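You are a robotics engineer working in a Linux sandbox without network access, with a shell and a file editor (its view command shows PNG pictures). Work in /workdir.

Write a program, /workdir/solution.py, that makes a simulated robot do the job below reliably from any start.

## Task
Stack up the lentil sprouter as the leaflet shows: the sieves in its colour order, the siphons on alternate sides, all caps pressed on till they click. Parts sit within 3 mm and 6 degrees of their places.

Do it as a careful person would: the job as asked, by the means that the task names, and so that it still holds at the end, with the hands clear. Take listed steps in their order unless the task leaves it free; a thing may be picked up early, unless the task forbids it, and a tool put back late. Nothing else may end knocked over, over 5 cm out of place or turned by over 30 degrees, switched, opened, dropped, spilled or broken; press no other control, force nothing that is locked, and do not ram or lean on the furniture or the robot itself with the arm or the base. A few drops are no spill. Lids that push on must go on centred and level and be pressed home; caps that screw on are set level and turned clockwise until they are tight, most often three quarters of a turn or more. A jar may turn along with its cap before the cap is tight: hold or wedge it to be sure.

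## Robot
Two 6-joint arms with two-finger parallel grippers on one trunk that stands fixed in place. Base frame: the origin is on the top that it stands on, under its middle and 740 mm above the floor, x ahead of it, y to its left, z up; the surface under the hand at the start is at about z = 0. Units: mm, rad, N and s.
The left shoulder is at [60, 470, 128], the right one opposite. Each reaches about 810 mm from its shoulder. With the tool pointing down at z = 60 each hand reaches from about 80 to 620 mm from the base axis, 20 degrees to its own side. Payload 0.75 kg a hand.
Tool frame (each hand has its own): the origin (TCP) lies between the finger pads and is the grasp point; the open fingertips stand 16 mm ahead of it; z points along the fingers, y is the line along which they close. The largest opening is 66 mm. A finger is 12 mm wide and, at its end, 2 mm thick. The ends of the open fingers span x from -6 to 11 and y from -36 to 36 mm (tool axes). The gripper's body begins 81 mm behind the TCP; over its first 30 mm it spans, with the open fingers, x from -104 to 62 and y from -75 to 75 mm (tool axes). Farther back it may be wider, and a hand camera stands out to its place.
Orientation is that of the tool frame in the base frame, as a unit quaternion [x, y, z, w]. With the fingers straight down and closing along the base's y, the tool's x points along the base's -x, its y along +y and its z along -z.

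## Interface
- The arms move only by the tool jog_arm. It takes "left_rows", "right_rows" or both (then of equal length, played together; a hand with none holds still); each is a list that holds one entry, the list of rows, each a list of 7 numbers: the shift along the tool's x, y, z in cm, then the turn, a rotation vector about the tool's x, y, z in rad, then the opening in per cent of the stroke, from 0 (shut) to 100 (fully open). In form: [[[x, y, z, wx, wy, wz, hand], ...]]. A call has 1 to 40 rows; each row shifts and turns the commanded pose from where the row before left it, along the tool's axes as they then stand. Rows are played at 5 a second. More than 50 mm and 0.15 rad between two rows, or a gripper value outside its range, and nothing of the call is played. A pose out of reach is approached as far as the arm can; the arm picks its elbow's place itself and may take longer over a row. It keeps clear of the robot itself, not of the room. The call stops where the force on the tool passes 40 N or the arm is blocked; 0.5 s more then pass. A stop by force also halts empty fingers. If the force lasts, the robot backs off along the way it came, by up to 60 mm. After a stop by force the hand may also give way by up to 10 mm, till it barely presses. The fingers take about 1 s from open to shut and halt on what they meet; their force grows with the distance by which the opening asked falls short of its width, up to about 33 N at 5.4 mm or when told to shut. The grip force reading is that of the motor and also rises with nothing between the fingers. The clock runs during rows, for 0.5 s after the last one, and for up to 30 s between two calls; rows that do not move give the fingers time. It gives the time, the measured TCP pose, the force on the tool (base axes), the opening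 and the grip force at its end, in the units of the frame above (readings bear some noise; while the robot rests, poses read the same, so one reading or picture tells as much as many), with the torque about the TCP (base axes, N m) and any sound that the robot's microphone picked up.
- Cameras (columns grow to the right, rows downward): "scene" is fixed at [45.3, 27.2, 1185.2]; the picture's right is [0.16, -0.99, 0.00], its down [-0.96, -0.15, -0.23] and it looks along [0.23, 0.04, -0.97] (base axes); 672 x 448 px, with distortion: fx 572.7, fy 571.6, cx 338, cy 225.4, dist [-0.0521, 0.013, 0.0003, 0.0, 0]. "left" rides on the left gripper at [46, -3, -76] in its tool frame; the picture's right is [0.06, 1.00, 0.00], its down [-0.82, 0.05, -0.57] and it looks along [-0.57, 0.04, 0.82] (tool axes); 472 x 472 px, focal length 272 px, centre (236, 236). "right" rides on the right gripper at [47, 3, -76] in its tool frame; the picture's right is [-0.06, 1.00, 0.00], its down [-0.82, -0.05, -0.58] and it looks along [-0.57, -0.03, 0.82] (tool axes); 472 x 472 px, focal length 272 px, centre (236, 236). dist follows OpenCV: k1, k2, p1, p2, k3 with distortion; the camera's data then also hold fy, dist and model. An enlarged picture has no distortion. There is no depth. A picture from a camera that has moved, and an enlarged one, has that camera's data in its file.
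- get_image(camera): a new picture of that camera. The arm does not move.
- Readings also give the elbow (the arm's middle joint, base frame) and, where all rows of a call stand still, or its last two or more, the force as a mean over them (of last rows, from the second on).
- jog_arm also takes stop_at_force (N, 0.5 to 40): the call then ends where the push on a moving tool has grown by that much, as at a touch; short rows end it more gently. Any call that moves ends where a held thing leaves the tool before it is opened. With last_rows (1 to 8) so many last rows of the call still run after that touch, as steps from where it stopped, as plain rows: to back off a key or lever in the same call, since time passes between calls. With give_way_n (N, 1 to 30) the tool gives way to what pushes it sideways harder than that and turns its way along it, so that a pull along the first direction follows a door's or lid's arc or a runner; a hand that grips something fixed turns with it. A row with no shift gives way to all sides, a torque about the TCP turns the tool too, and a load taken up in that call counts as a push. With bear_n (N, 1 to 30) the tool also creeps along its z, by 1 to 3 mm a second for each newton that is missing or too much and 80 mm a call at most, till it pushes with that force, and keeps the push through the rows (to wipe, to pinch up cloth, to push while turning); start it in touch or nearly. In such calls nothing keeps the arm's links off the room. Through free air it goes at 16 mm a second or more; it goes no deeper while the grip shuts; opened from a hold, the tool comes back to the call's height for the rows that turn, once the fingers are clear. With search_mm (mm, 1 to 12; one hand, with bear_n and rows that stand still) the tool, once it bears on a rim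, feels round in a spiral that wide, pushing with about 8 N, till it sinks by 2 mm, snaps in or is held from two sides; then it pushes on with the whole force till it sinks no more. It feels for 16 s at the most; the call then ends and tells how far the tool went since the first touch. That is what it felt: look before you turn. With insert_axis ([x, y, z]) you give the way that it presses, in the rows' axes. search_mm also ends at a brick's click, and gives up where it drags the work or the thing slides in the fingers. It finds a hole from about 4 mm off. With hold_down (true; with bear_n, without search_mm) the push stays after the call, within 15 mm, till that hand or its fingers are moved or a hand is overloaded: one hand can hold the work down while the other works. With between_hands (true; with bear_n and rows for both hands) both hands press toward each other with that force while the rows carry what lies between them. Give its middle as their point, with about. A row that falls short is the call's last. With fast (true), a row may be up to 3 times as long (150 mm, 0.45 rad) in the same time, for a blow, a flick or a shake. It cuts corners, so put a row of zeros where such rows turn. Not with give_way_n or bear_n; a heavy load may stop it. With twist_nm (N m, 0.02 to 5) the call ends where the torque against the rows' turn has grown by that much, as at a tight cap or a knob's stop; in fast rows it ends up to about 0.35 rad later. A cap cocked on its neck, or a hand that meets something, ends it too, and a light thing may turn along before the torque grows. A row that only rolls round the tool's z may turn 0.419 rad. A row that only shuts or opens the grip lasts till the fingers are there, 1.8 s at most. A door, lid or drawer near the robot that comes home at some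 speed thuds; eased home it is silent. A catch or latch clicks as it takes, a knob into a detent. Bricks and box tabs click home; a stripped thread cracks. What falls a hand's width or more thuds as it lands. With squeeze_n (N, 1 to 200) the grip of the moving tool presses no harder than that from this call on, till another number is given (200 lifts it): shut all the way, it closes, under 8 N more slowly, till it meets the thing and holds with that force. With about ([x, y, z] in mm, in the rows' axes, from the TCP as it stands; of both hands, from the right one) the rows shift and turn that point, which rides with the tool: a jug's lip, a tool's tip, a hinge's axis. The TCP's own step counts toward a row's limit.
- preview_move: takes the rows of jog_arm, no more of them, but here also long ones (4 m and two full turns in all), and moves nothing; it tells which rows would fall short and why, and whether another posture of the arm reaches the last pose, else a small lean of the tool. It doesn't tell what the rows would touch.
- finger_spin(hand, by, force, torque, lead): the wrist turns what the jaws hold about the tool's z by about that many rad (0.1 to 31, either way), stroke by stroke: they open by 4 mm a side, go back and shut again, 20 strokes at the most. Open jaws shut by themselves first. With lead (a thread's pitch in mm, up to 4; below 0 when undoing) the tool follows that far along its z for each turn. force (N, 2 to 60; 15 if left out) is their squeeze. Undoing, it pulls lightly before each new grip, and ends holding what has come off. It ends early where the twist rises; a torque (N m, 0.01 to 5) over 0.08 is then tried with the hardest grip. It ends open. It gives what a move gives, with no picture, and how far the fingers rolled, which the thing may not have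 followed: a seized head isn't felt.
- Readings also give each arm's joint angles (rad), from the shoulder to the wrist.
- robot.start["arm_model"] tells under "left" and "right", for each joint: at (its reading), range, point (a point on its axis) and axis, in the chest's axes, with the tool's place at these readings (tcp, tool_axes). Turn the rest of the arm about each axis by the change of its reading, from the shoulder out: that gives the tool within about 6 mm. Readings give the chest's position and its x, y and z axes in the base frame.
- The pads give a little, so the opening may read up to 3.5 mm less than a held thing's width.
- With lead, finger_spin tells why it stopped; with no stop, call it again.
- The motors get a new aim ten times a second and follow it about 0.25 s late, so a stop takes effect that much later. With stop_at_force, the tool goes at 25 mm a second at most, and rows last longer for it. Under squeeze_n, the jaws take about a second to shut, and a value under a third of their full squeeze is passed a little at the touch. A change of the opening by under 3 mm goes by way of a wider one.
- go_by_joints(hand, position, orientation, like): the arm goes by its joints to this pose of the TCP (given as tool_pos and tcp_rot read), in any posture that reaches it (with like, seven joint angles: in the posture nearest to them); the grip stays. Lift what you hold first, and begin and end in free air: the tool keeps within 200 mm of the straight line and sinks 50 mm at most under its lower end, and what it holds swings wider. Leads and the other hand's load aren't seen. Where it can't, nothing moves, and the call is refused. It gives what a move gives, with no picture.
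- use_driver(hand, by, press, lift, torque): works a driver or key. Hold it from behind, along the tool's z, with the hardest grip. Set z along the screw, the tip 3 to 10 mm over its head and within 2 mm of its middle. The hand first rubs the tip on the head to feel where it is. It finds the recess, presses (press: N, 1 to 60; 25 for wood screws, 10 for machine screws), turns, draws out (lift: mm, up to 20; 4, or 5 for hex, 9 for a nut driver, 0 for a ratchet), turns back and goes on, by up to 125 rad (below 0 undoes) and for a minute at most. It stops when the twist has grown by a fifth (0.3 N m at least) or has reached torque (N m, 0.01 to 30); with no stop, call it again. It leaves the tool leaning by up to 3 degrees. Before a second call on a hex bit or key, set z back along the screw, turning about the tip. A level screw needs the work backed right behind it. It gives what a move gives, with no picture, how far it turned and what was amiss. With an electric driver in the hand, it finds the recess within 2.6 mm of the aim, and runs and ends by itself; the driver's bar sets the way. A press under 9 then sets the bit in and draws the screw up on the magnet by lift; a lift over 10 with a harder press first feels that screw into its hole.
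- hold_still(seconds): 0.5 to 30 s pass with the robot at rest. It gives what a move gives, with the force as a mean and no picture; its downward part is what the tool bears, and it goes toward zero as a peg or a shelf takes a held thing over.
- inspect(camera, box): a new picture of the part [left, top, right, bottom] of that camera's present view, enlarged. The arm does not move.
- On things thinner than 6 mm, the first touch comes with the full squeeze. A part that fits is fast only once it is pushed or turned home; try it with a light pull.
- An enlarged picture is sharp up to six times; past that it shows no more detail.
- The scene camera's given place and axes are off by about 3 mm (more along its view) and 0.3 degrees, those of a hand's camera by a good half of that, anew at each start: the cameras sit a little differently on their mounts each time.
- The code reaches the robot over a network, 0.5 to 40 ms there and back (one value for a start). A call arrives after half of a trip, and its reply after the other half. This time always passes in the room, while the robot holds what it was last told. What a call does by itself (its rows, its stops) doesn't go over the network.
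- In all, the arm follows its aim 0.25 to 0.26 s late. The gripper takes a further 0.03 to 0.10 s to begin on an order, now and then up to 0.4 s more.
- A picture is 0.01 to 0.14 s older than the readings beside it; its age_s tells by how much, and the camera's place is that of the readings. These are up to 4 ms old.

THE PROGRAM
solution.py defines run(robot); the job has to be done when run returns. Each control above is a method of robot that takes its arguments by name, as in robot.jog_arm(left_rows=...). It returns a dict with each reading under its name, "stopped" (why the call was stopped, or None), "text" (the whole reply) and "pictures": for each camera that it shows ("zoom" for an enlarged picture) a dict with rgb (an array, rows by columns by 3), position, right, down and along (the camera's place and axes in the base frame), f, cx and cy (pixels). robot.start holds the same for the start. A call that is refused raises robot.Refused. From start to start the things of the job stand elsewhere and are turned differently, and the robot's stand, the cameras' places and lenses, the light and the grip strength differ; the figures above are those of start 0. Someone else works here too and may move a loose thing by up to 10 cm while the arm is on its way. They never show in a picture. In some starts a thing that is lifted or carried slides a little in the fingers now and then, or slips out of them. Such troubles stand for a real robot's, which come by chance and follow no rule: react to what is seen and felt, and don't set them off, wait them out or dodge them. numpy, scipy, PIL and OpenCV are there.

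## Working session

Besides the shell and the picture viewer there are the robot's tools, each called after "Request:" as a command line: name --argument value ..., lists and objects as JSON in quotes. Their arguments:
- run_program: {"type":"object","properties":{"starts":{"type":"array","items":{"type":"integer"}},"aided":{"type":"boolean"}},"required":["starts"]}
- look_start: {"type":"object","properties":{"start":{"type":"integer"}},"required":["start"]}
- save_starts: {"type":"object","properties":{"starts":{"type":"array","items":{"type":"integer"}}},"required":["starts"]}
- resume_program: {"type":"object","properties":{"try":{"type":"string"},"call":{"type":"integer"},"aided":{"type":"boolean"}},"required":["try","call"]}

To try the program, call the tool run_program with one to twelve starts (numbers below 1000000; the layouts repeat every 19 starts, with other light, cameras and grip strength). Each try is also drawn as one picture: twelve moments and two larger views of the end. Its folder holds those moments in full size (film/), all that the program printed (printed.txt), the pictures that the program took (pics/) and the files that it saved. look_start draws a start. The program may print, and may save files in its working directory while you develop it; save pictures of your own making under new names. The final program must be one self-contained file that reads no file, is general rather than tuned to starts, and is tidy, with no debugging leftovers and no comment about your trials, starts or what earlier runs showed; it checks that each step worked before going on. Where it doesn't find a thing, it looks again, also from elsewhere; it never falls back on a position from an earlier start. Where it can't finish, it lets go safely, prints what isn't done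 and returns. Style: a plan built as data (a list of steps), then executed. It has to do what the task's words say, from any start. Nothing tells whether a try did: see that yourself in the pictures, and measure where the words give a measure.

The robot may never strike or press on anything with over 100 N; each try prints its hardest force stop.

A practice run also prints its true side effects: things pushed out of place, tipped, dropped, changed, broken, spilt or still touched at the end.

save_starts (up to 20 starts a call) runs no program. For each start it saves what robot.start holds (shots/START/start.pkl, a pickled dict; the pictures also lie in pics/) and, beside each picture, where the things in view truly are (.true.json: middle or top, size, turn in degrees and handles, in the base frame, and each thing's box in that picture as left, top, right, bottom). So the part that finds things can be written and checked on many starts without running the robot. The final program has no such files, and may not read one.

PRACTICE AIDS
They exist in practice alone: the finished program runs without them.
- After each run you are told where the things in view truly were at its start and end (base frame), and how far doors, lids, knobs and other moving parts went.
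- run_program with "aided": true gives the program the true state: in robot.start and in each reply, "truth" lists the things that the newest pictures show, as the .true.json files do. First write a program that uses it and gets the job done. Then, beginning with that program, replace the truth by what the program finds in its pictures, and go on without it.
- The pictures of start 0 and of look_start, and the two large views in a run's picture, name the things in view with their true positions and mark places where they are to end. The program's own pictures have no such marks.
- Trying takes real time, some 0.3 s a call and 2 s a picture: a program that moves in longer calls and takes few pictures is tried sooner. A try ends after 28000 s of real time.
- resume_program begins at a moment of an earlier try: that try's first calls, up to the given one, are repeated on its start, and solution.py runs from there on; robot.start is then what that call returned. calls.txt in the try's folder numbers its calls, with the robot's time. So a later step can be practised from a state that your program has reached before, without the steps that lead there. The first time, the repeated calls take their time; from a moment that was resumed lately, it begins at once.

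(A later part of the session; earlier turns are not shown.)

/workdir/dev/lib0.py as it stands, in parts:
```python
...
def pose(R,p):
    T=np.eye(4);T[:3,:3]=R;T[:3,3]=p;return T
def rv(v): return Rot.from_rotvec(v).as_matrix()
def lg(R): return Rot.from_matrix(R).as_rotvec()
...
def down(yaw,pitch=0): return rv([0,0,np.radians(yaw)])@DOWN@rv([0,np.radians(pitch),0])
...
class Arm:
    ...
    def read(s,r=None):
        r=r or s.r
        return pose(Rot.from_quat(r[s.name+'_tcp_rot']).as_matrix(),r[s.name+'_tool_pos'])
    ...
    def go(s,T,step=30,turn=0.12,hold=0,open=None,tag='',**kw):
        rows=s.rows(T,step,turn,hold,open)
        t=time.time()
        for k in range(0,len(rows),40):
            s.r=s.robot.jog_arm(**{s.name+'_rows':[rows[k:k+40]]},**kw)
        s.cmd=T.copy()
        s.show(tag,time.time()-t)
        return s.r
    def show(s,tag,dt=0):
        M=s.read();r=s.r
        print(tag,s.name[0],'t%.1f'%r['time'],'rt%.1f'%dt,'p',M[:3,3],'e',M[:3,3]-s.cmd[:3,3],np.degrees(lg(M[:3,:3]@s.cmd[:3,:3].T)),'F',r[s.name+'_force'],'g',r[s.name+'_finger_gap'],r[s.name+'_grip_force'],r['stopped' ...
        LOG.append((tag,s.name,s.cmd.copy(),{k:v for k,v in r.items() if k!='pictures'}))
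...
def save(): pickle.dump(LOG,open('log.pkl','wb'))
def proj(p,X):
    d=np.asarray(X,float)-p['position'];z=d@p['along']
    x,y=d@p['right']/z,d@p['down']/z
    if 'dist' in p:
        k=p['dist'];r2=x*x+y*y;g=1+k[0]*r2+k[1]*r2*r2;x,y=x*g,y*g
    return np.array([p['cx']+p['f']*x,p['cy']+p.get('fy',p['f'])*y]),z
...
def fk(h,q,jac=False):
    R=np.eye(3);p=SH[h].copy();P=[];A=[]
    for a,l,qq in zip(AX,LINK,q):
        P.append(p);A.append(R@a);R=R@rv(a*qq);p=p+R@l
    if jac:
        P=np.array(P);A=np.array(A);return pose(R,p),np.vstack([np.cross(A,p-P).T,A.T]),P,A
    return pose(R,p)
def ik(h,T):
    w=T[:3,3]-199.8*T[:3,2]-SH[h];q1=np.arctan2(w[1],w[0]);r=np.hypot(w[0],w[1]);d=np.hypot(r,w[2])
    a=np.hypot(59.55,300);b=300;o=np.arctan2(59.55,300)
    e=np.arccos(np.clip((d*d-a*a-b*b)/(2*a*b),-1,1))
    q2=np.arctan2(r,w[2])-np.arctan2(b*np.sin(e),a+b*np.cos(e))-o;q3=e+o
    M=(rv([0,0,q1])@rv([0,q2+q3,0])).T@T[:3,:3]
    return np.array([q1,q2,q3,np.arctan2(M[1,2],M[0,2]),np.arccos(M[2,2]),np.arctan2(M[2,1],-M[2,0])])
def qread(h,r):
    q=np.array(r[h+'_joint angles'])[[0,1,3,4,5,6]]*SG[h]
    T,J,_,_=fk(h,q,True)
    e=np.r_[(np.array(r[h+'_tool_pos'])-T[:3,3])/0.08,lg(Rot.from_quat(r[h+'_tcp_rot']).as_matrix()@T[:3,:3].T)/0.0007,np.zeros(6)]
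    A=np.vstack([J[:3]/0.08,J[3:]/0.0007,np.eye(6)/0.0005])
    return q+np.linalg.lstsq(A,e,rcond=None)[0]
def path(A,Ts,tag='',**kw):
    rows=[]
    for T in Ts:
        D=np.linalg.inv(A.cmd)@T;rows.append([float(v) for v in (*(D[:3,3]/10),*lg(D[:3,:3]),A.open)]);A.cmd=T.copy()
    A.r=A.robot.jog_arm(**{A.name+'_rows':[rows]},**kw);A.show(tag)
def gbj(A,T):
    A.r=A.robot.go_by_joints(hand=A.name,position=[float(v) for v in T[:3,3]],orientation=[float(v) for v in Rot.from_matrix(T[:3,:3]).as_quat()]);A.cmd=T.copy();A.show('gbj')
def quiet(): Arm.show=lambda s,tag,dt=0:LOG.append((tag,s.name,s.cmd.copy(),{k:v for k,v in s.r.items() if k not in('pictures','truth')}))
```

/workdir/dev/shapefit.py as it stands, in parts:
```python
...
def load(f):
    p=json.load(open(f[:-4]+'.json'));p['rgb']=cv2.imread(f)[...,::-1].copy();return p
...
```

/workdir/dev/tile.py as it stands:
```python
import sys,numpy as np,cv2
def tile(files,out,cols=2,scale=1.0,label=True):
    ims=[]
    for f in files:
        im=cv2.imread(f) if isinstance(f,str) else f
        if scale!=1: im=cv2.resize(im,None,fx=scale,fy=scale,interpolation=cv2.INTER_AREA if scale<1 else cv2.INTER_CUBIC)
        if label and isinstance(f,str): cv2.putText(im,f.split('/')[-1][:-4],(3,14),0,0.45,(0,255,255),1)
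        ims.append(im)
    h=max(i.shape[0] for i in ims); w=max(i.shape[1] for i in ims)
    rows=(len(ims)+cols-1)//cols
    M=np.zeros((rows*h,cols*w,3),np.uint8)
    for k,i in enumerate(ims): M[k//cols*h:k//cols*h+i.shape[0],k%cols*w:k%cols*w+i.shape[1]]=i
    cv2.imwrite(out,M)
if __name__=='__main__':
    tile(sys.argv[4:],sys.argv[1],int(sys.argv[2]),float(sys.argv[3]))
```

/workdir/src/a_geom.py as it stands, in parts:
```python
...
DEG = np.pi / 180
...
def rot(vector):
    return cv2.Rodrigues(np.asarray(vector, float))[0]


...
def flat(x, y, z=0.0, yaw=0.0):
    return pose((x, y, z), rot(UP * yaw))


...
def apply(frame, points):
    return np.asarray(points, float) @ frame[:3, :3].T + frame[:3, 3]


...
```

View /workdir/view/a.png

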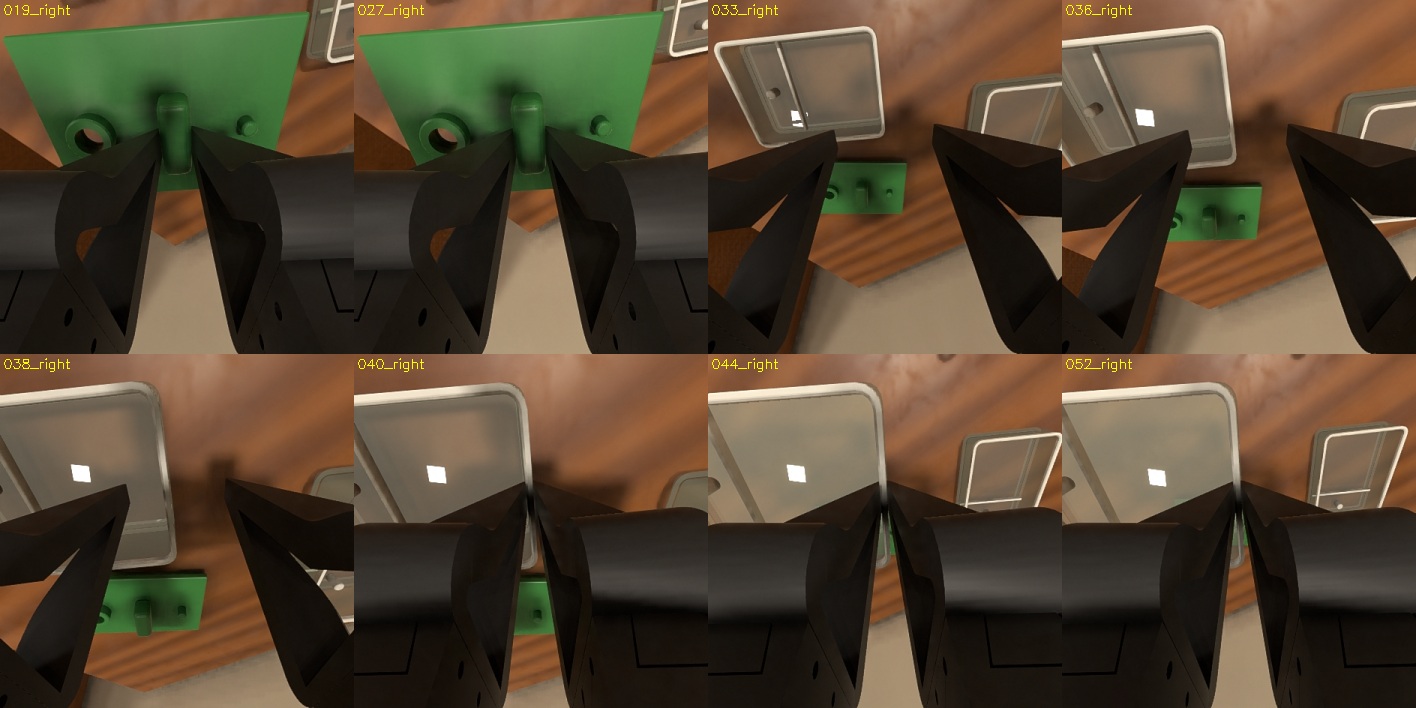

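```bash
cd /workdir && cat dev/e4.py dev/e5.py dev/regress.py; python3 dev/regress.py 008_start10 2>&1 | tail -12; python3 - <<'E'
import cv2,sys
sys.path.insert(0,'dev');from tile import tile
a=cv2.imread('runs/003_start10/pics/011_zoom.png')[20:320,230:530];b=cv2.imread('runs/006_start13/pics/005_zoom.png')[75:375,180:480]
c=cv2.resize(cv2.imread('runs/003_start10/pics/004_zoom.png')[30:180,320:470],None,fx=2,fy=2,interpolation=cv2.INTER_CUBIC)
tile([a,b,c],'view/a.png',3,1.5)
E
```

```text
def run(robot):
    quiet();R=Arm(robot,'right');A=Arm(robot,'left');rng=np.random.default_rng(1);h='left'
    R.go(pose(down(0),[330,-470,280]))
    T0=pose(down(-50),[380,110,150]);gbj(A,T0);q0=ik(h,T0)
    up=lambda z:pose(T0[:3,:3],T0[:3,3]+[0,0,z])
    def probe(tag,n=3):
        for i in range(n): path(A,[fk(h,q0+np.array([.02,-.06,-.05,.03,.04,.04])*k) for k in (.5,1,1,.75,.5,.3,.15,.05,0,0)],tag)
    probe('rep',10)
    for i in range(6): path(A,[T0]*3,'hold')
    for i in range(6): path(A,[up(z) for z in (20,30,24,18,12,8,4,2,0)],'updown')
    for i in range(2): path(A,[A.cmd@pose(rv([0,0,.0004*k]),[.04*k,0,0]) for k in range(1,41)],'tiny')
    probe('aftertiny')
    for i in range(3):
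        A.go(pose(down(40),[330,400,200]));A.go(pose(down(40),T0[:3,3]));A.go(T0)
    probe('afterloop')
    gbj(A,T0);probe('aftergbj')
    W=np.array([.0035,.016,.009,.004,.006,.005])
    for name,seq in (('d8',[2.4,-2.1,1.8,-1.55,1.3,-1.1,.9,-.7,0]),('d16',[2,2,-1.8,-1.8,1.6,1.6,-1.4,-1.4,1.2,1.2,-1,-1,.8,.8,-.6,-.6,0]),('d20',[(-1)**k*(3-.13*k) for k in range(20)]+[0])):
        for i in range(10):
            T=pose(T0[:3,:3],T0[:3,3]+rng.normal(0,2,3));q=ik(h,T)
            path(A,[fk(h,q+W*k*np.array([1,1,-1,1,1,1])) for k in seq],name)
    for j in range(6):
        for k in range(14): path(A,[fk(h,q0+np.eye(6)[j]*(W[j]+.0015*k))],f'j{j}')
    save()
def run(robot):
    quiet();R=Arm(robot,'right');A=Arm(robot,'left');rng=np.random.default_rng(1);h='left'
    R.go(pose(down(0),[330,-470,280]))
    T0=pose(down(0),[330,470,200]);gbj(A,T0);q0=ik(h,T0)
    def probe(tag):
        E=[]
        for i in range(2):
            path(A,[fk(h,q0+np.array([.02,-.06,-.05,.03,.04,.04])*k) for k in (.5,1,1,.75,.5,.3,.15,.05,0,0)],tag);D=np.linalg.inv(T0)@A.read();E.append(np.r_[D[:3,3],1000*lg(D[:3,:3])])
        print(tag,np.mean(E,0).round(1))
    probe('ref')
    for s,w in ((.04,.00004),(.07,.0002),(.24,.0007),(.62,.0013)):
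        gbj(A,T0)
        for i in range(3):
            path(A,[A.cmd@pose(rv([0,0,w*k]),[0,s*k,0]) for k in range(1,41)]);A.go(T0)
        probe(f'rows {s} {w}')
    for s,w in ((.04,.0004),(.3,.0015)):
        gbj(A,T0)
        for i in range(30): path(A,[A.cmd@pose(rv([0,0,w]),[0,s,0])])
        A.go(T0);probe(f'calls {s} {w}')
    gbj(A,T0)
    for i in range(3): path(A,[A.cmd@pose(rv([0,0,.1*k]),[0,20*k,0]) for k in range(1,5)]);A.go(pose(A.cmd[:3,:3],T0[:3,3]));A.go(T0)
    probe('mixed')
    save()
exec(open('dev/shapefit.py').read().split("if __name__")[0])
import lib0
def feats(d,groups):
    T,J,P,A=lib0.fk(d['h'],d['q'],True);R=T[:3,:3];F={}
    F['off']=J*DEG
    F['toolr']=np.vstack([np.zeros((3,3)),R])*DEG;F['toolp']=np.vstack([R,np.zeros((3,3))])
    com=P[5];g=np.array([np.cross(A[j],com-P[j])[2] for j in range(6)])/-300
    F['grav']=(J*g*DEG)[:,[1,2]];F['gravw']=(J*g*DEG)[:,[3,4]]
    F['back']=J*np.sign(d['q']-d['prev'])*DEG
    F['gsign']=(J*np.tanh(g*100)*DEG)[:,[3,4]]
    F['base']=lever(T[:3,3]-P[0])[:,:5]*[1,1,1,DEG,DEG]
    F['len']=np.vstack([np.array([unit(P[2]-P[1]),unit(P[4]-P[2])]).T,np.zeros((3,2))])
    F['scale']=J*(d['q']-[0,0,1.5,0,1.5,0])*DEG
    F['sin']=np.hstack([J*np.sin(d['q']),J*np.cos(d['q'])])[:,[0,5,6,11]]*DEG
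    return [F[k] for k in groups]
for run in ('008_start10','007_start3'):
  for h in ('left','right'):
    D=[d for d in pickle.load(open(f'dev/{run}.pkl','rb')) if d['h']==h and d['sup']>.68]
    E=np.array([offset(d['true'],d['tool']) for d in D]);w=np.array([1,1,1,250,250,250])
    print(run,h,len(D))
    for groups in (['off'],['off','toolr','toolp'],['off','toolr','toolp','grav'],['off','toolr','toolp','grav','back'],['off','toolr','toolp','grav','gravw','gsign'],['off','toolr','toolp','grav','base','len'],['off','toolr','toolp','grav','scale']):
        X=np.vstack([np.hstack(feats(d,groups))*w[:,None] for d in D]);y=(E*w).ravel();ww=np.ones(len(y))
        for it in range(5):
            c=np.linalg.solve(X.T@(X*ww[:,None])+.05*np.eye(X.shape[1]),X.T@(y*ww));r=y-X@c;ww=1/(1+(r/2)**2)
        print(' ',groups[-1],1.48*np.median(abs(r.reshape(-1,6)),0),' '.join('%.1f'%x for x in c))
  back [1.13 1.04 0.81 0.85 0.86 0.55] -0.2 0.3 0.4 1.1 0.5 0.4 0.1 -0.2 0.4 0.1 0.3 -1.2 -0.1 -0.2 -0.0 -0.0 -0.0 0.0 -0.0 0.0
  gsign [1.17 1.13 0.62 0.82 0.97 0.48] -0.2 0.3 0.8 1.1 0.5 0.4 0.0 -0.2 0.4 0.1 0.4 -1.1 -0.1 -0.7 -0.1 1.9 0.0 -0.0
  len [1.03 0.61 0.8  0.68 0.89 0.34] -0.4 -0.7 0.9 1.1 0.8 0.3 0.0 -0.2 0.3 -0.0 0.4 -3.0 0.1 -0.7 1.7 -0.4 -4.6 0.3 0.3 0.4 0.6
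  scale [1.15 0.74 0.77 0.9  0.95 0.53] -0.3 2.1 -1.4 1.1 0.5 0.4 0.1 -0.2 0.4 0.1 0.4 -1.2 -1.6 1.6 -0.1 1.5 0.1 0.0 0.4 -0.0
007_start3 right 39
  off [1.13 1.51 0.98 0.54 0.99 0.43] -0.3 -0.3 0.1 0.4 -0.0 -1.2
  toolp [0.66 0.79 0.99 0.68 0.99 0.25] -0.3 -0.3 0.5 0.4 -0.5 -0.6 -0.0 0.0 -0.6 0.9 0.2 -2.8
  grav [0.66 0.8  1.02 0.61 1.03 0.25] -0.3 -0.4 0.7 0.4 -0.5 -0.6 -0.0 0.0 -0.6 0.9 0.1 -2.8 0.0 -0.1
  back [0.69 0.75 0.72 0.75 0.97 0.29] -0.3 -0.4 0.8 0.4 -0.5 -0.6 -0.0 0.0 -0.6 0.9 0.2 -2.8 0.0 -0.3 -0.0 0.0 -0.0 -0.0 0.0 -0.0
  gsign [0.66 0.8  1.   0.63 1.12 0.26] -0.3 -0.4 0.6 0.5 -0.5 -0.6 -0.0 0.0 -0.6 0.9 0.1 -2.7 0.0 -0.1 1.5 0.3 -0.0 -0.0
  len [0.62 0.64 0.76 0.74 0.84 0.3 ] -0.1 -0.4 0.6 0.3 -0.6 -0.5 -0.0 0.1 -0.5 0.6 0.3 0.1 0.1 0.2 0.3 -1.6 1.4 0.3 -0.1 1.5 1.3
  scale [0.78 0.84 0.99 0.67 1.21 0.39] -0.4 -0.2 0.4 0.5 -0.4 -0.6 -0.0 0.0 -0.6 0.8 0.0 -2.1 -0.1 0.0 0.1 0.3 0.2 -0.4 0.1 -0.0
```

View /workdir/view/a.png

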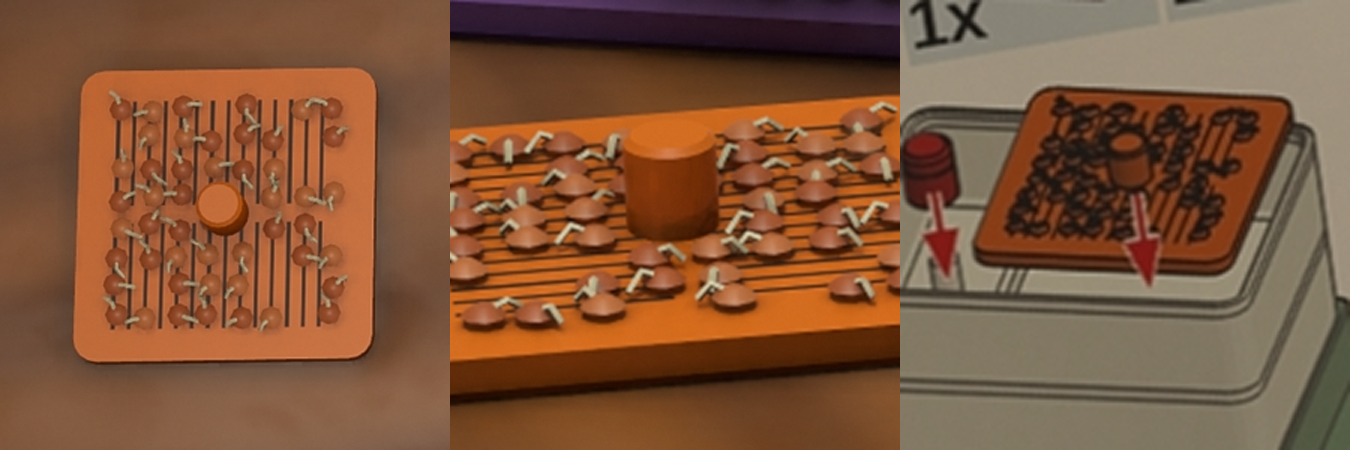

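```bash
cd /workdir && cat > dev/e6.py <<'E'
def rpath(A,qs,tag,**kw):
    rows=[]
    for q in qs:
        D=np.linalg.inv(A.cmd)@fk(A.name,q);s=np.round(D[:3,3]/10,2);w=np.round(lg(D[:3,:3]),4)
        rows.append([float(v) for v in (*s,*w,A.open)]);A.cmd=A.cmd@pose(rv(w),s*10)
    A.r=A.robot.jog_arm(**{A.name+'_rows':[rows]},**kw);A.show(tag)
def run(robot):
    quiet();R=Arm(robot,'right');A=Arm(robot,'left');rng=np.random.default_rng(1);h='left'
    R.go(pose(down(0),[330,-470,280]))
    T0=pose(down(-50),[380,110,150]);gbj(A,T0);q0=ik(h,T0)
    W=np.array([.003,.02,.0075,.0027,.005,.0035])
    for name,m in (('wrist',[1,0,0,1,1,1]),('sh',[0,1,0,0,0,0]),('el',[0,0,1,0,0,0])):
        rpath(A,[q0-W*m*k for k in (4,4,2,1,0)],name+'0')
        for k in list(range(1,16))+list(range(14,-14,-1)): rpath(A,[q0+W*m*k*.2],name)
    rpath(A,[q0+W*k for k in (3,3,1,-1,-1,0)],'c')
    for a in (1.2,1.5,1.8,2.1,2.5):
      for s in (1,1,-1,-1):
        q=qread(h,A.r)-np.array([0,.023,.006,0,0,0])
        rpath(A,[q],'centre');rpath(A,[q+W*a*s,q],'pulse%.1f'%(a*s))
    save()
E
cat dev/lib0.py dev/e6.py > solution.py
```

```text
(no output)
```

Request:
run_program --starts '[0,3,10,13]'

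```text
start 0: the program ran to its end; ended at 142 s after 175 calls; force stops 0; side effects: none; picture: runs/012_start0/film.png
truly, at the start (base frame, mm): 
truly, at the end (base frame, mm):

start 3: the program ran to its end; ended at 132 s after 175 calls; force stops 0; side effects: none; picture: runs/012_start3/film.png
truly, at the start (base frame, mm): drip pan middle [393.0, 70.0, 20.0], turned -90.0 degrees; sprouting tray middle [268.0, -121.0, 20.0], turned -82.0 degrees; green seed sieve middle [455.0, 306.0, 9.0], turned -97.0 degrees; sprouting tray middle [212.0, -312.0, 20.0], turned -7.0 degrees; orange seed sieve middle [324.0, 192.0, 9.0], turned -117.0 degrees; sprouting tray middle [412.0, -105.0, 20.0], turned -82.0 degrees; blue seed sieve middle [395.0, 474.0, 9.0], turned -143.0 degrees; sprouting tray middle [427.0, -283.0, 20.0], turned -71.0 degrees; yellow seed sieve middle [341.0, 353.0, 9.0], turned 43.0 degrees; sprouting tray middle [542.0, -106.0, 20.0], turned -87.0 degrees; purple seed sieve middle [174.0, 221.0, 9.0], turned 126.0 degrees; sprouter lid middle [545.0, -233.0, 15.0], turned -81.0 degrees; watering funnel middle [238.0, 19.0, 21.0], turned -121.0 degrees; siphon cap middle [226.0, 292.0, 9.0], turned -67.0 degrees; siphon cap middle [363.0, 593.0, 9.0], turned -101.0 degrees; siphon cap middle [244.0, 512.0, 9.0], turned 53.0 degrees
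truly, at the end (base frame, mm): drip pan middle [393.0, 70.0, 20.0], turned -90.0 degrees; sprouting tray middle [268.0, -121.0, 20.0], turned -82.0 degrees; green seed sieve middle [455.0, 306.0, 9.0], turned -97.0 degrees; sprouting tray middle [212.0, -312.0, 20.0], turned -7.0 degrees; orange seed sieve middle [324.0, 192.0, 9.0], turned -117.0 degrees; sprouting tray middle [412.0, -105.0, 20.0], turned -82.0 degrees; blue seed sieve middle [395.0, 474.0, 9.0], turned -143.0 degrees; sprouting tray middle [427.0, -283.0, 20.0], turned -71.0 degrees; yellow seed sieve middle [341.0, 353.0, 9.0], turned 43.0 degrees; sprouting tray middle [542.0, -106.0, 20.0], turned -87.0 degrees; purple seed sieve middle [174.0, 221.0, 9.0], turned 126.0 degrees; sprouter lid middle [545.0, -233.0, 15.0], turned -81.0 degrees; watering funnel middle [238.0, 19.0, 21.0], turned -121.0 degrees; siphon cap middle [226.0, 292.0, 9.0], turned -67.0 degrees; siphon cap middle [363.0, 593.0, 9.0], turned -101.0 degrees; siphon cap middle [244.0, 512.0, 9.0], turned 53.0 degrees

start 10: the program ran to its end; ended at 137 s after 175 calls; force stops 0; side effects: none; picture: runs/012_start10/film.png
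truly, at the start (base frame, mm): drip pan middle [393.0, 70.0, 20.0], turned -90.0 degrees; sprouting tray middle [124.0, -102.0, 20.0], turned -51.0 degrees; green seed sieve middle [138.0, 208.0, 9.0], turned -104.0 degrees; sprouting tray middle [233.0, -304.0, 20.0], turned 41.0 degrees; orange seed sieve middle [302.0, 214.0, 9.0], turned -100.0 degrees; sprouting tray middle [395.0, -150.0, 20.0], turned -86.0 degrees; blue seed sieve middle [417.0, 447.0, 9.0], turned -135.0 degrees; sprouting tray middle [411.0, -408.0, 20.0], turned -154.0 degrees; yellow seed sieve middle [468.0, 267.0, 9.0], turned -75.0 degrees; sprouting tray middle [600.0, -153.0, 20.0], turned -47.0 degrees; purple seed sieve middle [211.0, 408.0, 9.0], turned -8.0 degrees; sprouter lid middle [560.0, -268.0, 15.0], turned 142.0 degrees; watering funnel middle [243.0, -13.0, 21.0], turned -104.0 degrees; siphon cap middle [361.0, 282.0, 9.0], turned 61.0 degrees; siphon cap middle [308.0, -35.0, 9.0], turned -99.0 degrees; siphon cap middle [200.0, 33.0, 9.0], turned -146.0 degrees
truly, at the end (base frame, mm): drip pan middle [393.0, 70.0, 20.0], turned -90.0 degrees; sprouting tray middle [124.0, -102.0, 20.0], turned -51.0 degrees; green seed sieve middle [138.0, 208.0, 9.0], turned -104.0 degrees; sprouting tray middle [233.0, -304.0, 20.0], turned 41.0 degrees; orange seed sieve middle [302.0, 214.0, 9.0], turned -100.0 degrees; sprouting tray middle [395.0, -150.0, 20.0], turned -86.0 degrees; blue seed sieve middle [417.0, 447.0, 9.0], turned -135.0 degrees; sprouting tray middle [411.0, -408.0, 20.0], turned -154.0 degrees; yellow seed sieve middle [468.0, 267.0, 9.0], turned -75.0 degrees; sprouting tray middle [600.0, -153.0, 20.0], turned -47.0 degrees; purple seed sieve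 middle [211.0, 408.0, 9.0], turned -8.0 degrees; sprouter lid middle [560.0, -268.0, 15.0], turned 142.0 degrees; watering funnel middle [243.0, -13.0, 21.0], turned -104.0 degrees; siphon cap middle [361.0, 282.0, 9.0], turned 61.0 degrees; siphon cap middle [308.0, -35.0, 9.0], turned -99.0 degrees; siphon cap middle [200.0, 33.0, 9.0], turned -146.0 degrees

start 13: the program ran to its end; ended at 141 s after 175 calls; force stops 0; side effects: none; picture: runs/012_start13/film.png
truly, at the start (base frame, mm): 
truly, at the end (base frame, mm):
```

```bash
cd /workdir && cat dev/plot.py && cat > dev/kin6.py <<'E'
import sys;sys.path.insert(0,'dev')
from lib0 import *
import cv2
from tile import tile
ims=[]
for st in (0,3,10,13):
    L=pickle.load(open(f'runs/012_start{st}/log.pkl','rb'))
    for tag,j in (('wrist',0),('sh',1),('el',2),('wrist',3),('wrist',4),('wrist',5)):
        D=np.array([(ik(h,c)[j],qread(h,r)[j]) for t,h,c,r in L if t in(tag,tag+'0')])*1000;D-=D[0]
        im=np.full((240,250,3),255,np.uint8);s=110/abs(D[:,0]).max();D[:,1]-=(D[:,1].max()+D[:,1].min())/2
        P=np.c_[125+D[:,0]*s,120-D[:,1]*s].astype(np.int32);cv2.polylines(im,[P],False,(200,0,0),1)
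        for p in P: cv2.circle(im,tuple(p),2,(0,0,200),-1)
        cv2.putText(im,f's{st} j{j+1} +-{110/s:.0f}',(3,14),0,.45,(0,0,0));ims.append(im)
    if st in(0,13):
      prev=None
      for t,h,c,r in L:
        q=qread(h,r)
        if t.startswith('pulse'): print(t,((q-prev)*1000).round(1))
        prev=q
tile(ims,'view/a.png',6)
E
python3 dev/kin6.py
```

```text
import numpy as np,cv2
COL=[(200,0,0),(0,0,220),(0,150,0),(0,150,200),(200,0,200),(0,0,0),(120,120,120)]
def plot(series,title='',w=330,h=240,line=False):
    im=np.full((h,w,3),255,np.uint8)
    X=np.concatenate([np.ravel(s[0]) for s in series]);Y=np.concatenate([np.ravel(s[1]) for s in series])
    x0,x1,y0,y1=X.min(),X.max()+1e-9,Y.min(),Y.max()+1e-9
    f=lambda x,y:(int(40+(x-x0)/(x1-x0)*(w-50)),int(h-20-(y-y0)/(y1-y0)*(h-40)))
    if y0<0<y1: cv2.line(im,f(x0,0),f(x1,0),(200,200,200))
    if x0<0<x1: cv2.line(im,f(0,y0),f(0,y1),(200,200,200))
    for s,c in zip(series,COL*9):
        P=[f(x,y) for x,y in zip(s[0],s[1])]
        for i,p in enumerate(P):
            cv2.circle(im,p,2,c,-1)
            if line and i: cv2.line(im,P[i-1],p,c)
    for t,p in ((title,(60,12)),('%.3g'%y1,(0,25)),('%.3g'%y0,(0,h-20)),('%.3g'%x0,(35,h-4)),('%.3g'%x1,(w-45,h-4))): cv2.putText(im,t,p,0,0.4,(0,0,0))
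    return im
pulse1.2 [ 1.6  0.7  0.2  1.4 -0.7 -0.1]
pulse1.2 [-0.4 -0.1  3.6  1.8  1.6 -0.2]
pulse-1.2 [-1.1 -0.1 -0.3  0.5 -4.6  0.2]
pulse-1.2 [-0.6 -0.7 -0.4  0.5 -2.5  0.4]
pulse1.5 [ 0.1 -0.6  7.7  2.   0.2 -0.1]
pulse1.5 [-0.  -0.3  4.2  2.5  1.3  0.2]
pulse-1.5 [-0.7 -5.3  2.3 -0.6 -8.2 -0.5]
pulse-1.5 [ 0.1 -0.6  0.   0.3 -3.3  0. ]
pulse1.8 [1.5 4.5 1.8 0.2 1.5 0.5]
pulse1.8 [-0.2  3.7  2.4  2.   4.6  0.8]
pulse-1.8 [-1.5 -3.3  3.   0.1 -4.6  0.1]
pulse-1.8 [ 0.4 -2.5 -0.7 -1.8 -0.1 -0.7]
pulse2.1 [1.5 8.  2.  1.6 6.8 2.1]
pulse2.1 [-0.8  6.8  8.   2.2  1.3 -0.4]
pulse-2.1 [ -1.  -16.3  -0.1  -1.4  -1.6  -0.2]
pulse-2.1 [ -0.3 -13.5   0.6  -0.5  -7.3  -0.1]
pulse2.5 [-3.  12.8  5.2 -0.1  1.7 -2.4]
pulse2.5 [1.5 6.1 6.6 0.6 4.6 0.4]
pulse-2.5 [ -1.  -18.9   5.9   0.6  -6.9  -1. ]
pulse-2.5 [ -5.6 -26.2   3.   -0.6  -9.   -5.8]
pulse1.2 [ 1.9  0.6 -0.4  0.5  1.1  1.7]
pulse1.2 [0.9 0.3 1.2 1.6 0.3 2.5]
pulse-1.2 [-0.1 -0.6 -1.3  1.4 -5.5 -0.1]
pulse-1.2 [ 0.1  0.1 10.   0.7 -9.1 -0. ]
pulse1.5 [ 0.2  0.7 -0.2  3.1  7.4 -0.1]
pulse1.5 [-0.4  1.3  2.6  3.2  1.5 -0.3]
pulse-1.5 [-2.  -0.4 -2.6 -0.4 -0.1 -2. ]
pulse-1.5 [-1.3 -0.2 -0.   1.2 -1.8 -1.8]
pulse1.8 [-0.2  2.1  3.1  2.5  3.7  0.4]
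pulse1.8 [ 0.4  1.3  9.   1.4 -0.7 -0.6]
pulse-1.8 [-1.4 -2.8 -1.2  0.1 -2.8 -1.8]
pulse-1.8 [-0.3 -5.   0.  -0.6 -6.2 -0.1]
pulse2.1 [1.3 7.1 0.5 4.2 4.9 0.9]
pulse2.1 [ 0.8  8.5 -2.2  4.   5.4  1.7]
pulse-2.1 [-2.  -7.8  4.6 -1.7 -6.7 -1.6]
pulse-2.1 [-5.1 -6.1 -2.   2.2 -3.6 -6.4]
pulse2.5 [ 0.6 14.1 -1.6  2.4  2.1  0. ]
pulse2.5 [-0.6 13.9  9.9  4.  -0.2  0.4]
pulse-2.5 [ -4.9 -13.4  -1.2   2.   -0.7  -5.3]
pulse-2.5 [ -1.2 -15.8  -0.5  -3.1  -2.2  -0.4]
```

View /workdir/view/a.png

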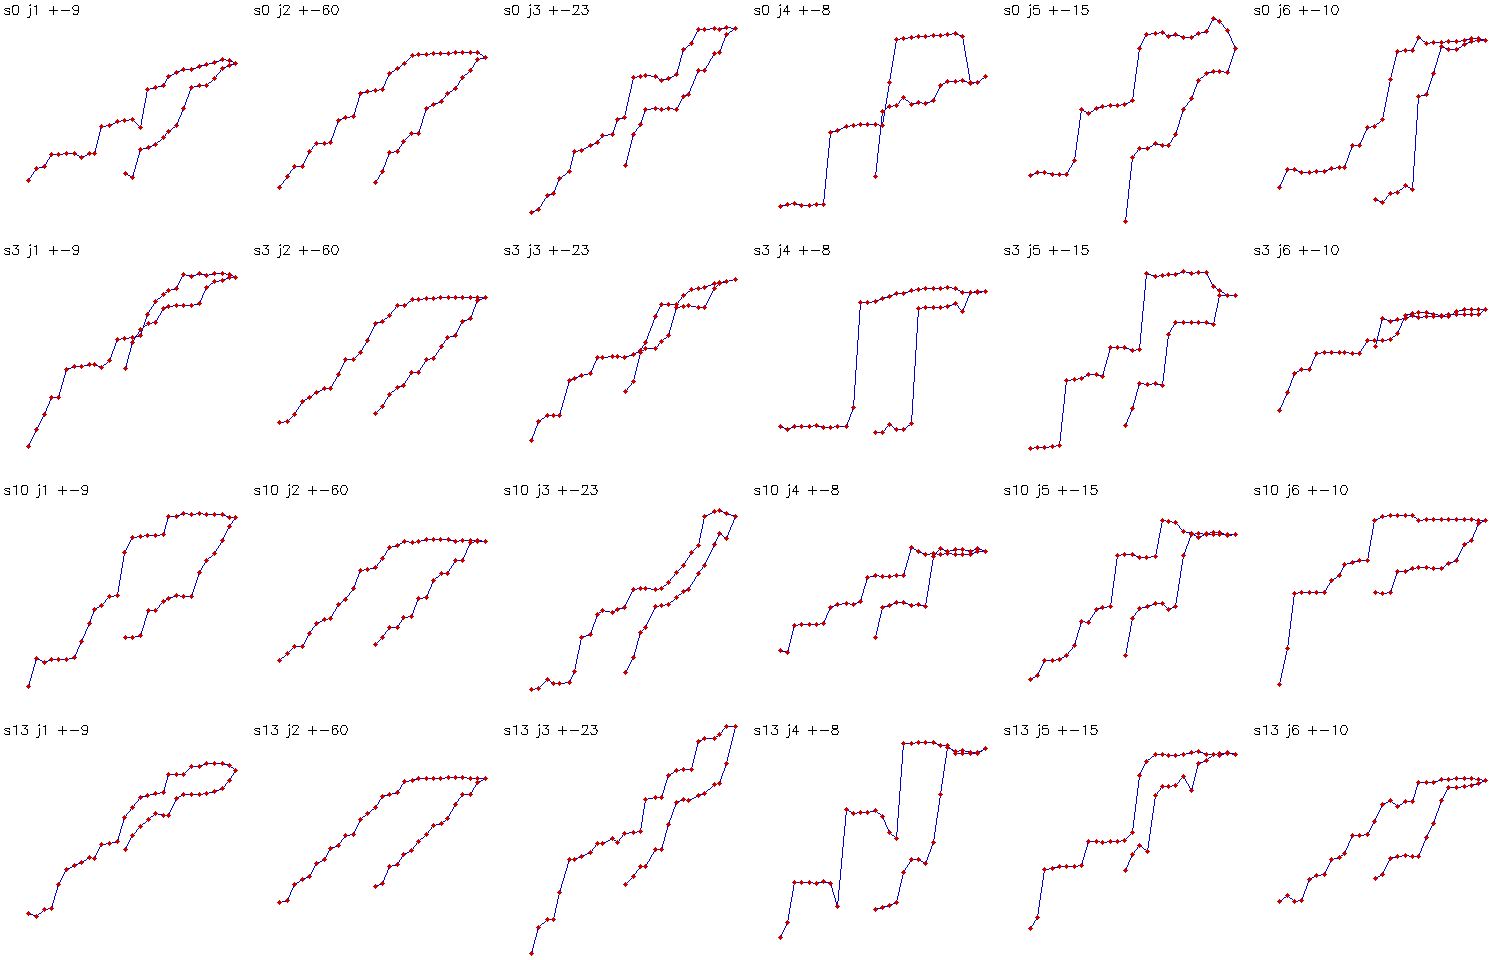

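```bash
cd /workdir && cat > dev/leaf0.py <<'E'
exec(open('dev/shapefit.py').read().split("if __name__")[0])
import lib0
from scipy.optimize import least_squares
obs=[];ims=[]
for s in range(38):
    p=pickle.load(open(f'shots/{s}/start.pkl','rb'))['pictures']['scene'];rgb=p['rgb'].astype(np.float32)
    u,z=lib0.proj(p,[560,160,130]);h=int(330*p['f']/z)
    L=rgb[...,2]*1.0;m=np.zeros(L.shape,np.uint8);cv2.circle(m,tuple(u.astype(int)),h,1,-1)
    top=np.percentile(L[m>0],93);ratio=(rgb[...,2]+5)/(rgb[...,0]+5);r0=np.median(ratio[(L>top)&(m>0)])
    w=((L>.78*top)&(ratio>r0-.06)&(m>0)).astype(np.uint8);w=cv2.morphologyEx(w,cv2.MORPH_CLOSE,np.ones((3,3)))
    c=max(cv2.findContours(w,cv2.RETR_EXTERNAL,cv2.CHAIN_APPROX_NONE)[0],key=cv2.contourArea);H=cv2.convexHull(c);q=cv2.approxPolyDP(H,3,True)[:,0]
    if len(q)==4 and q.min()>2: obs.append((s,p,q+.5))
def corners(g,x):
    W,Hh,lean,z0=g;T=flat(x[0],x[1],z0,x[2])@pose(turn=rot([0,lean,0]))
    return apply(T,[(0,W/2,0),(0,-W/2,0),(0,-W/2,Hh),(0,W/2,Hh)])
def res(v):
    r=[]
    for i,(s,p,q) in enumerate(obs):
        U=np.array([lib0.proj(p,X)[0] for X in corners(v[:4],v[4+3*i:7+3*i])])
        r.append(min((U-np.roll(q[::d],k,0) for k in range(4) for d in(1,-1)),key=norm).ravel())
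    return np.concatenate(r)
v=least_squares(res,np.r_[400,290,.3,0,np.tile([520,160,0],len(obs))],loss='soft_l1',x_scale=np.r_[1,1,.005,1,np.tile([1,1,.005],len(obs))]).x
print(v[:2],v[2]/DEG,v[3]);r=res(v).reshape(-1,8)
for i,(s,p,q) in enumerate(obs): print(s,s%19,v[4+3*i:6+3*i].round(),round(v[6+3*i]/DEG,1),abs(r[i]).max().round(1))
E
python3 dev/leaf0.py
```

```text
[411.15 294.46] 29.427127805503545 13.478562676283703
1 1 [503. 157.] -0.8 1.2
2 2 [553. 132.] -1.9 0.4
3 3 [555. 222.] 3.8 1.2
5 5 [549. 145.] -2.7 0.7
6 6 [555. 188.] 1.2 22.1
7 7 [553. 136.] -0.3 1.3
8 8 [547. 194.] 0.2 0.4
11 11 [547. 115.] -0.4 1.6
13 13 [547. 106.] -0.7 0.5
16 16 [547. 131.] 0.0 2.3
17 17 [529. 168.] -2.3 1.4
19 0 [541. 192.] 0.8 1.1
24 5 [542. 135.] -2.4 0.9
26 7 [551. 120.] 0.0 0.8
27 8 [556. 190.] 0.0 1.2
```

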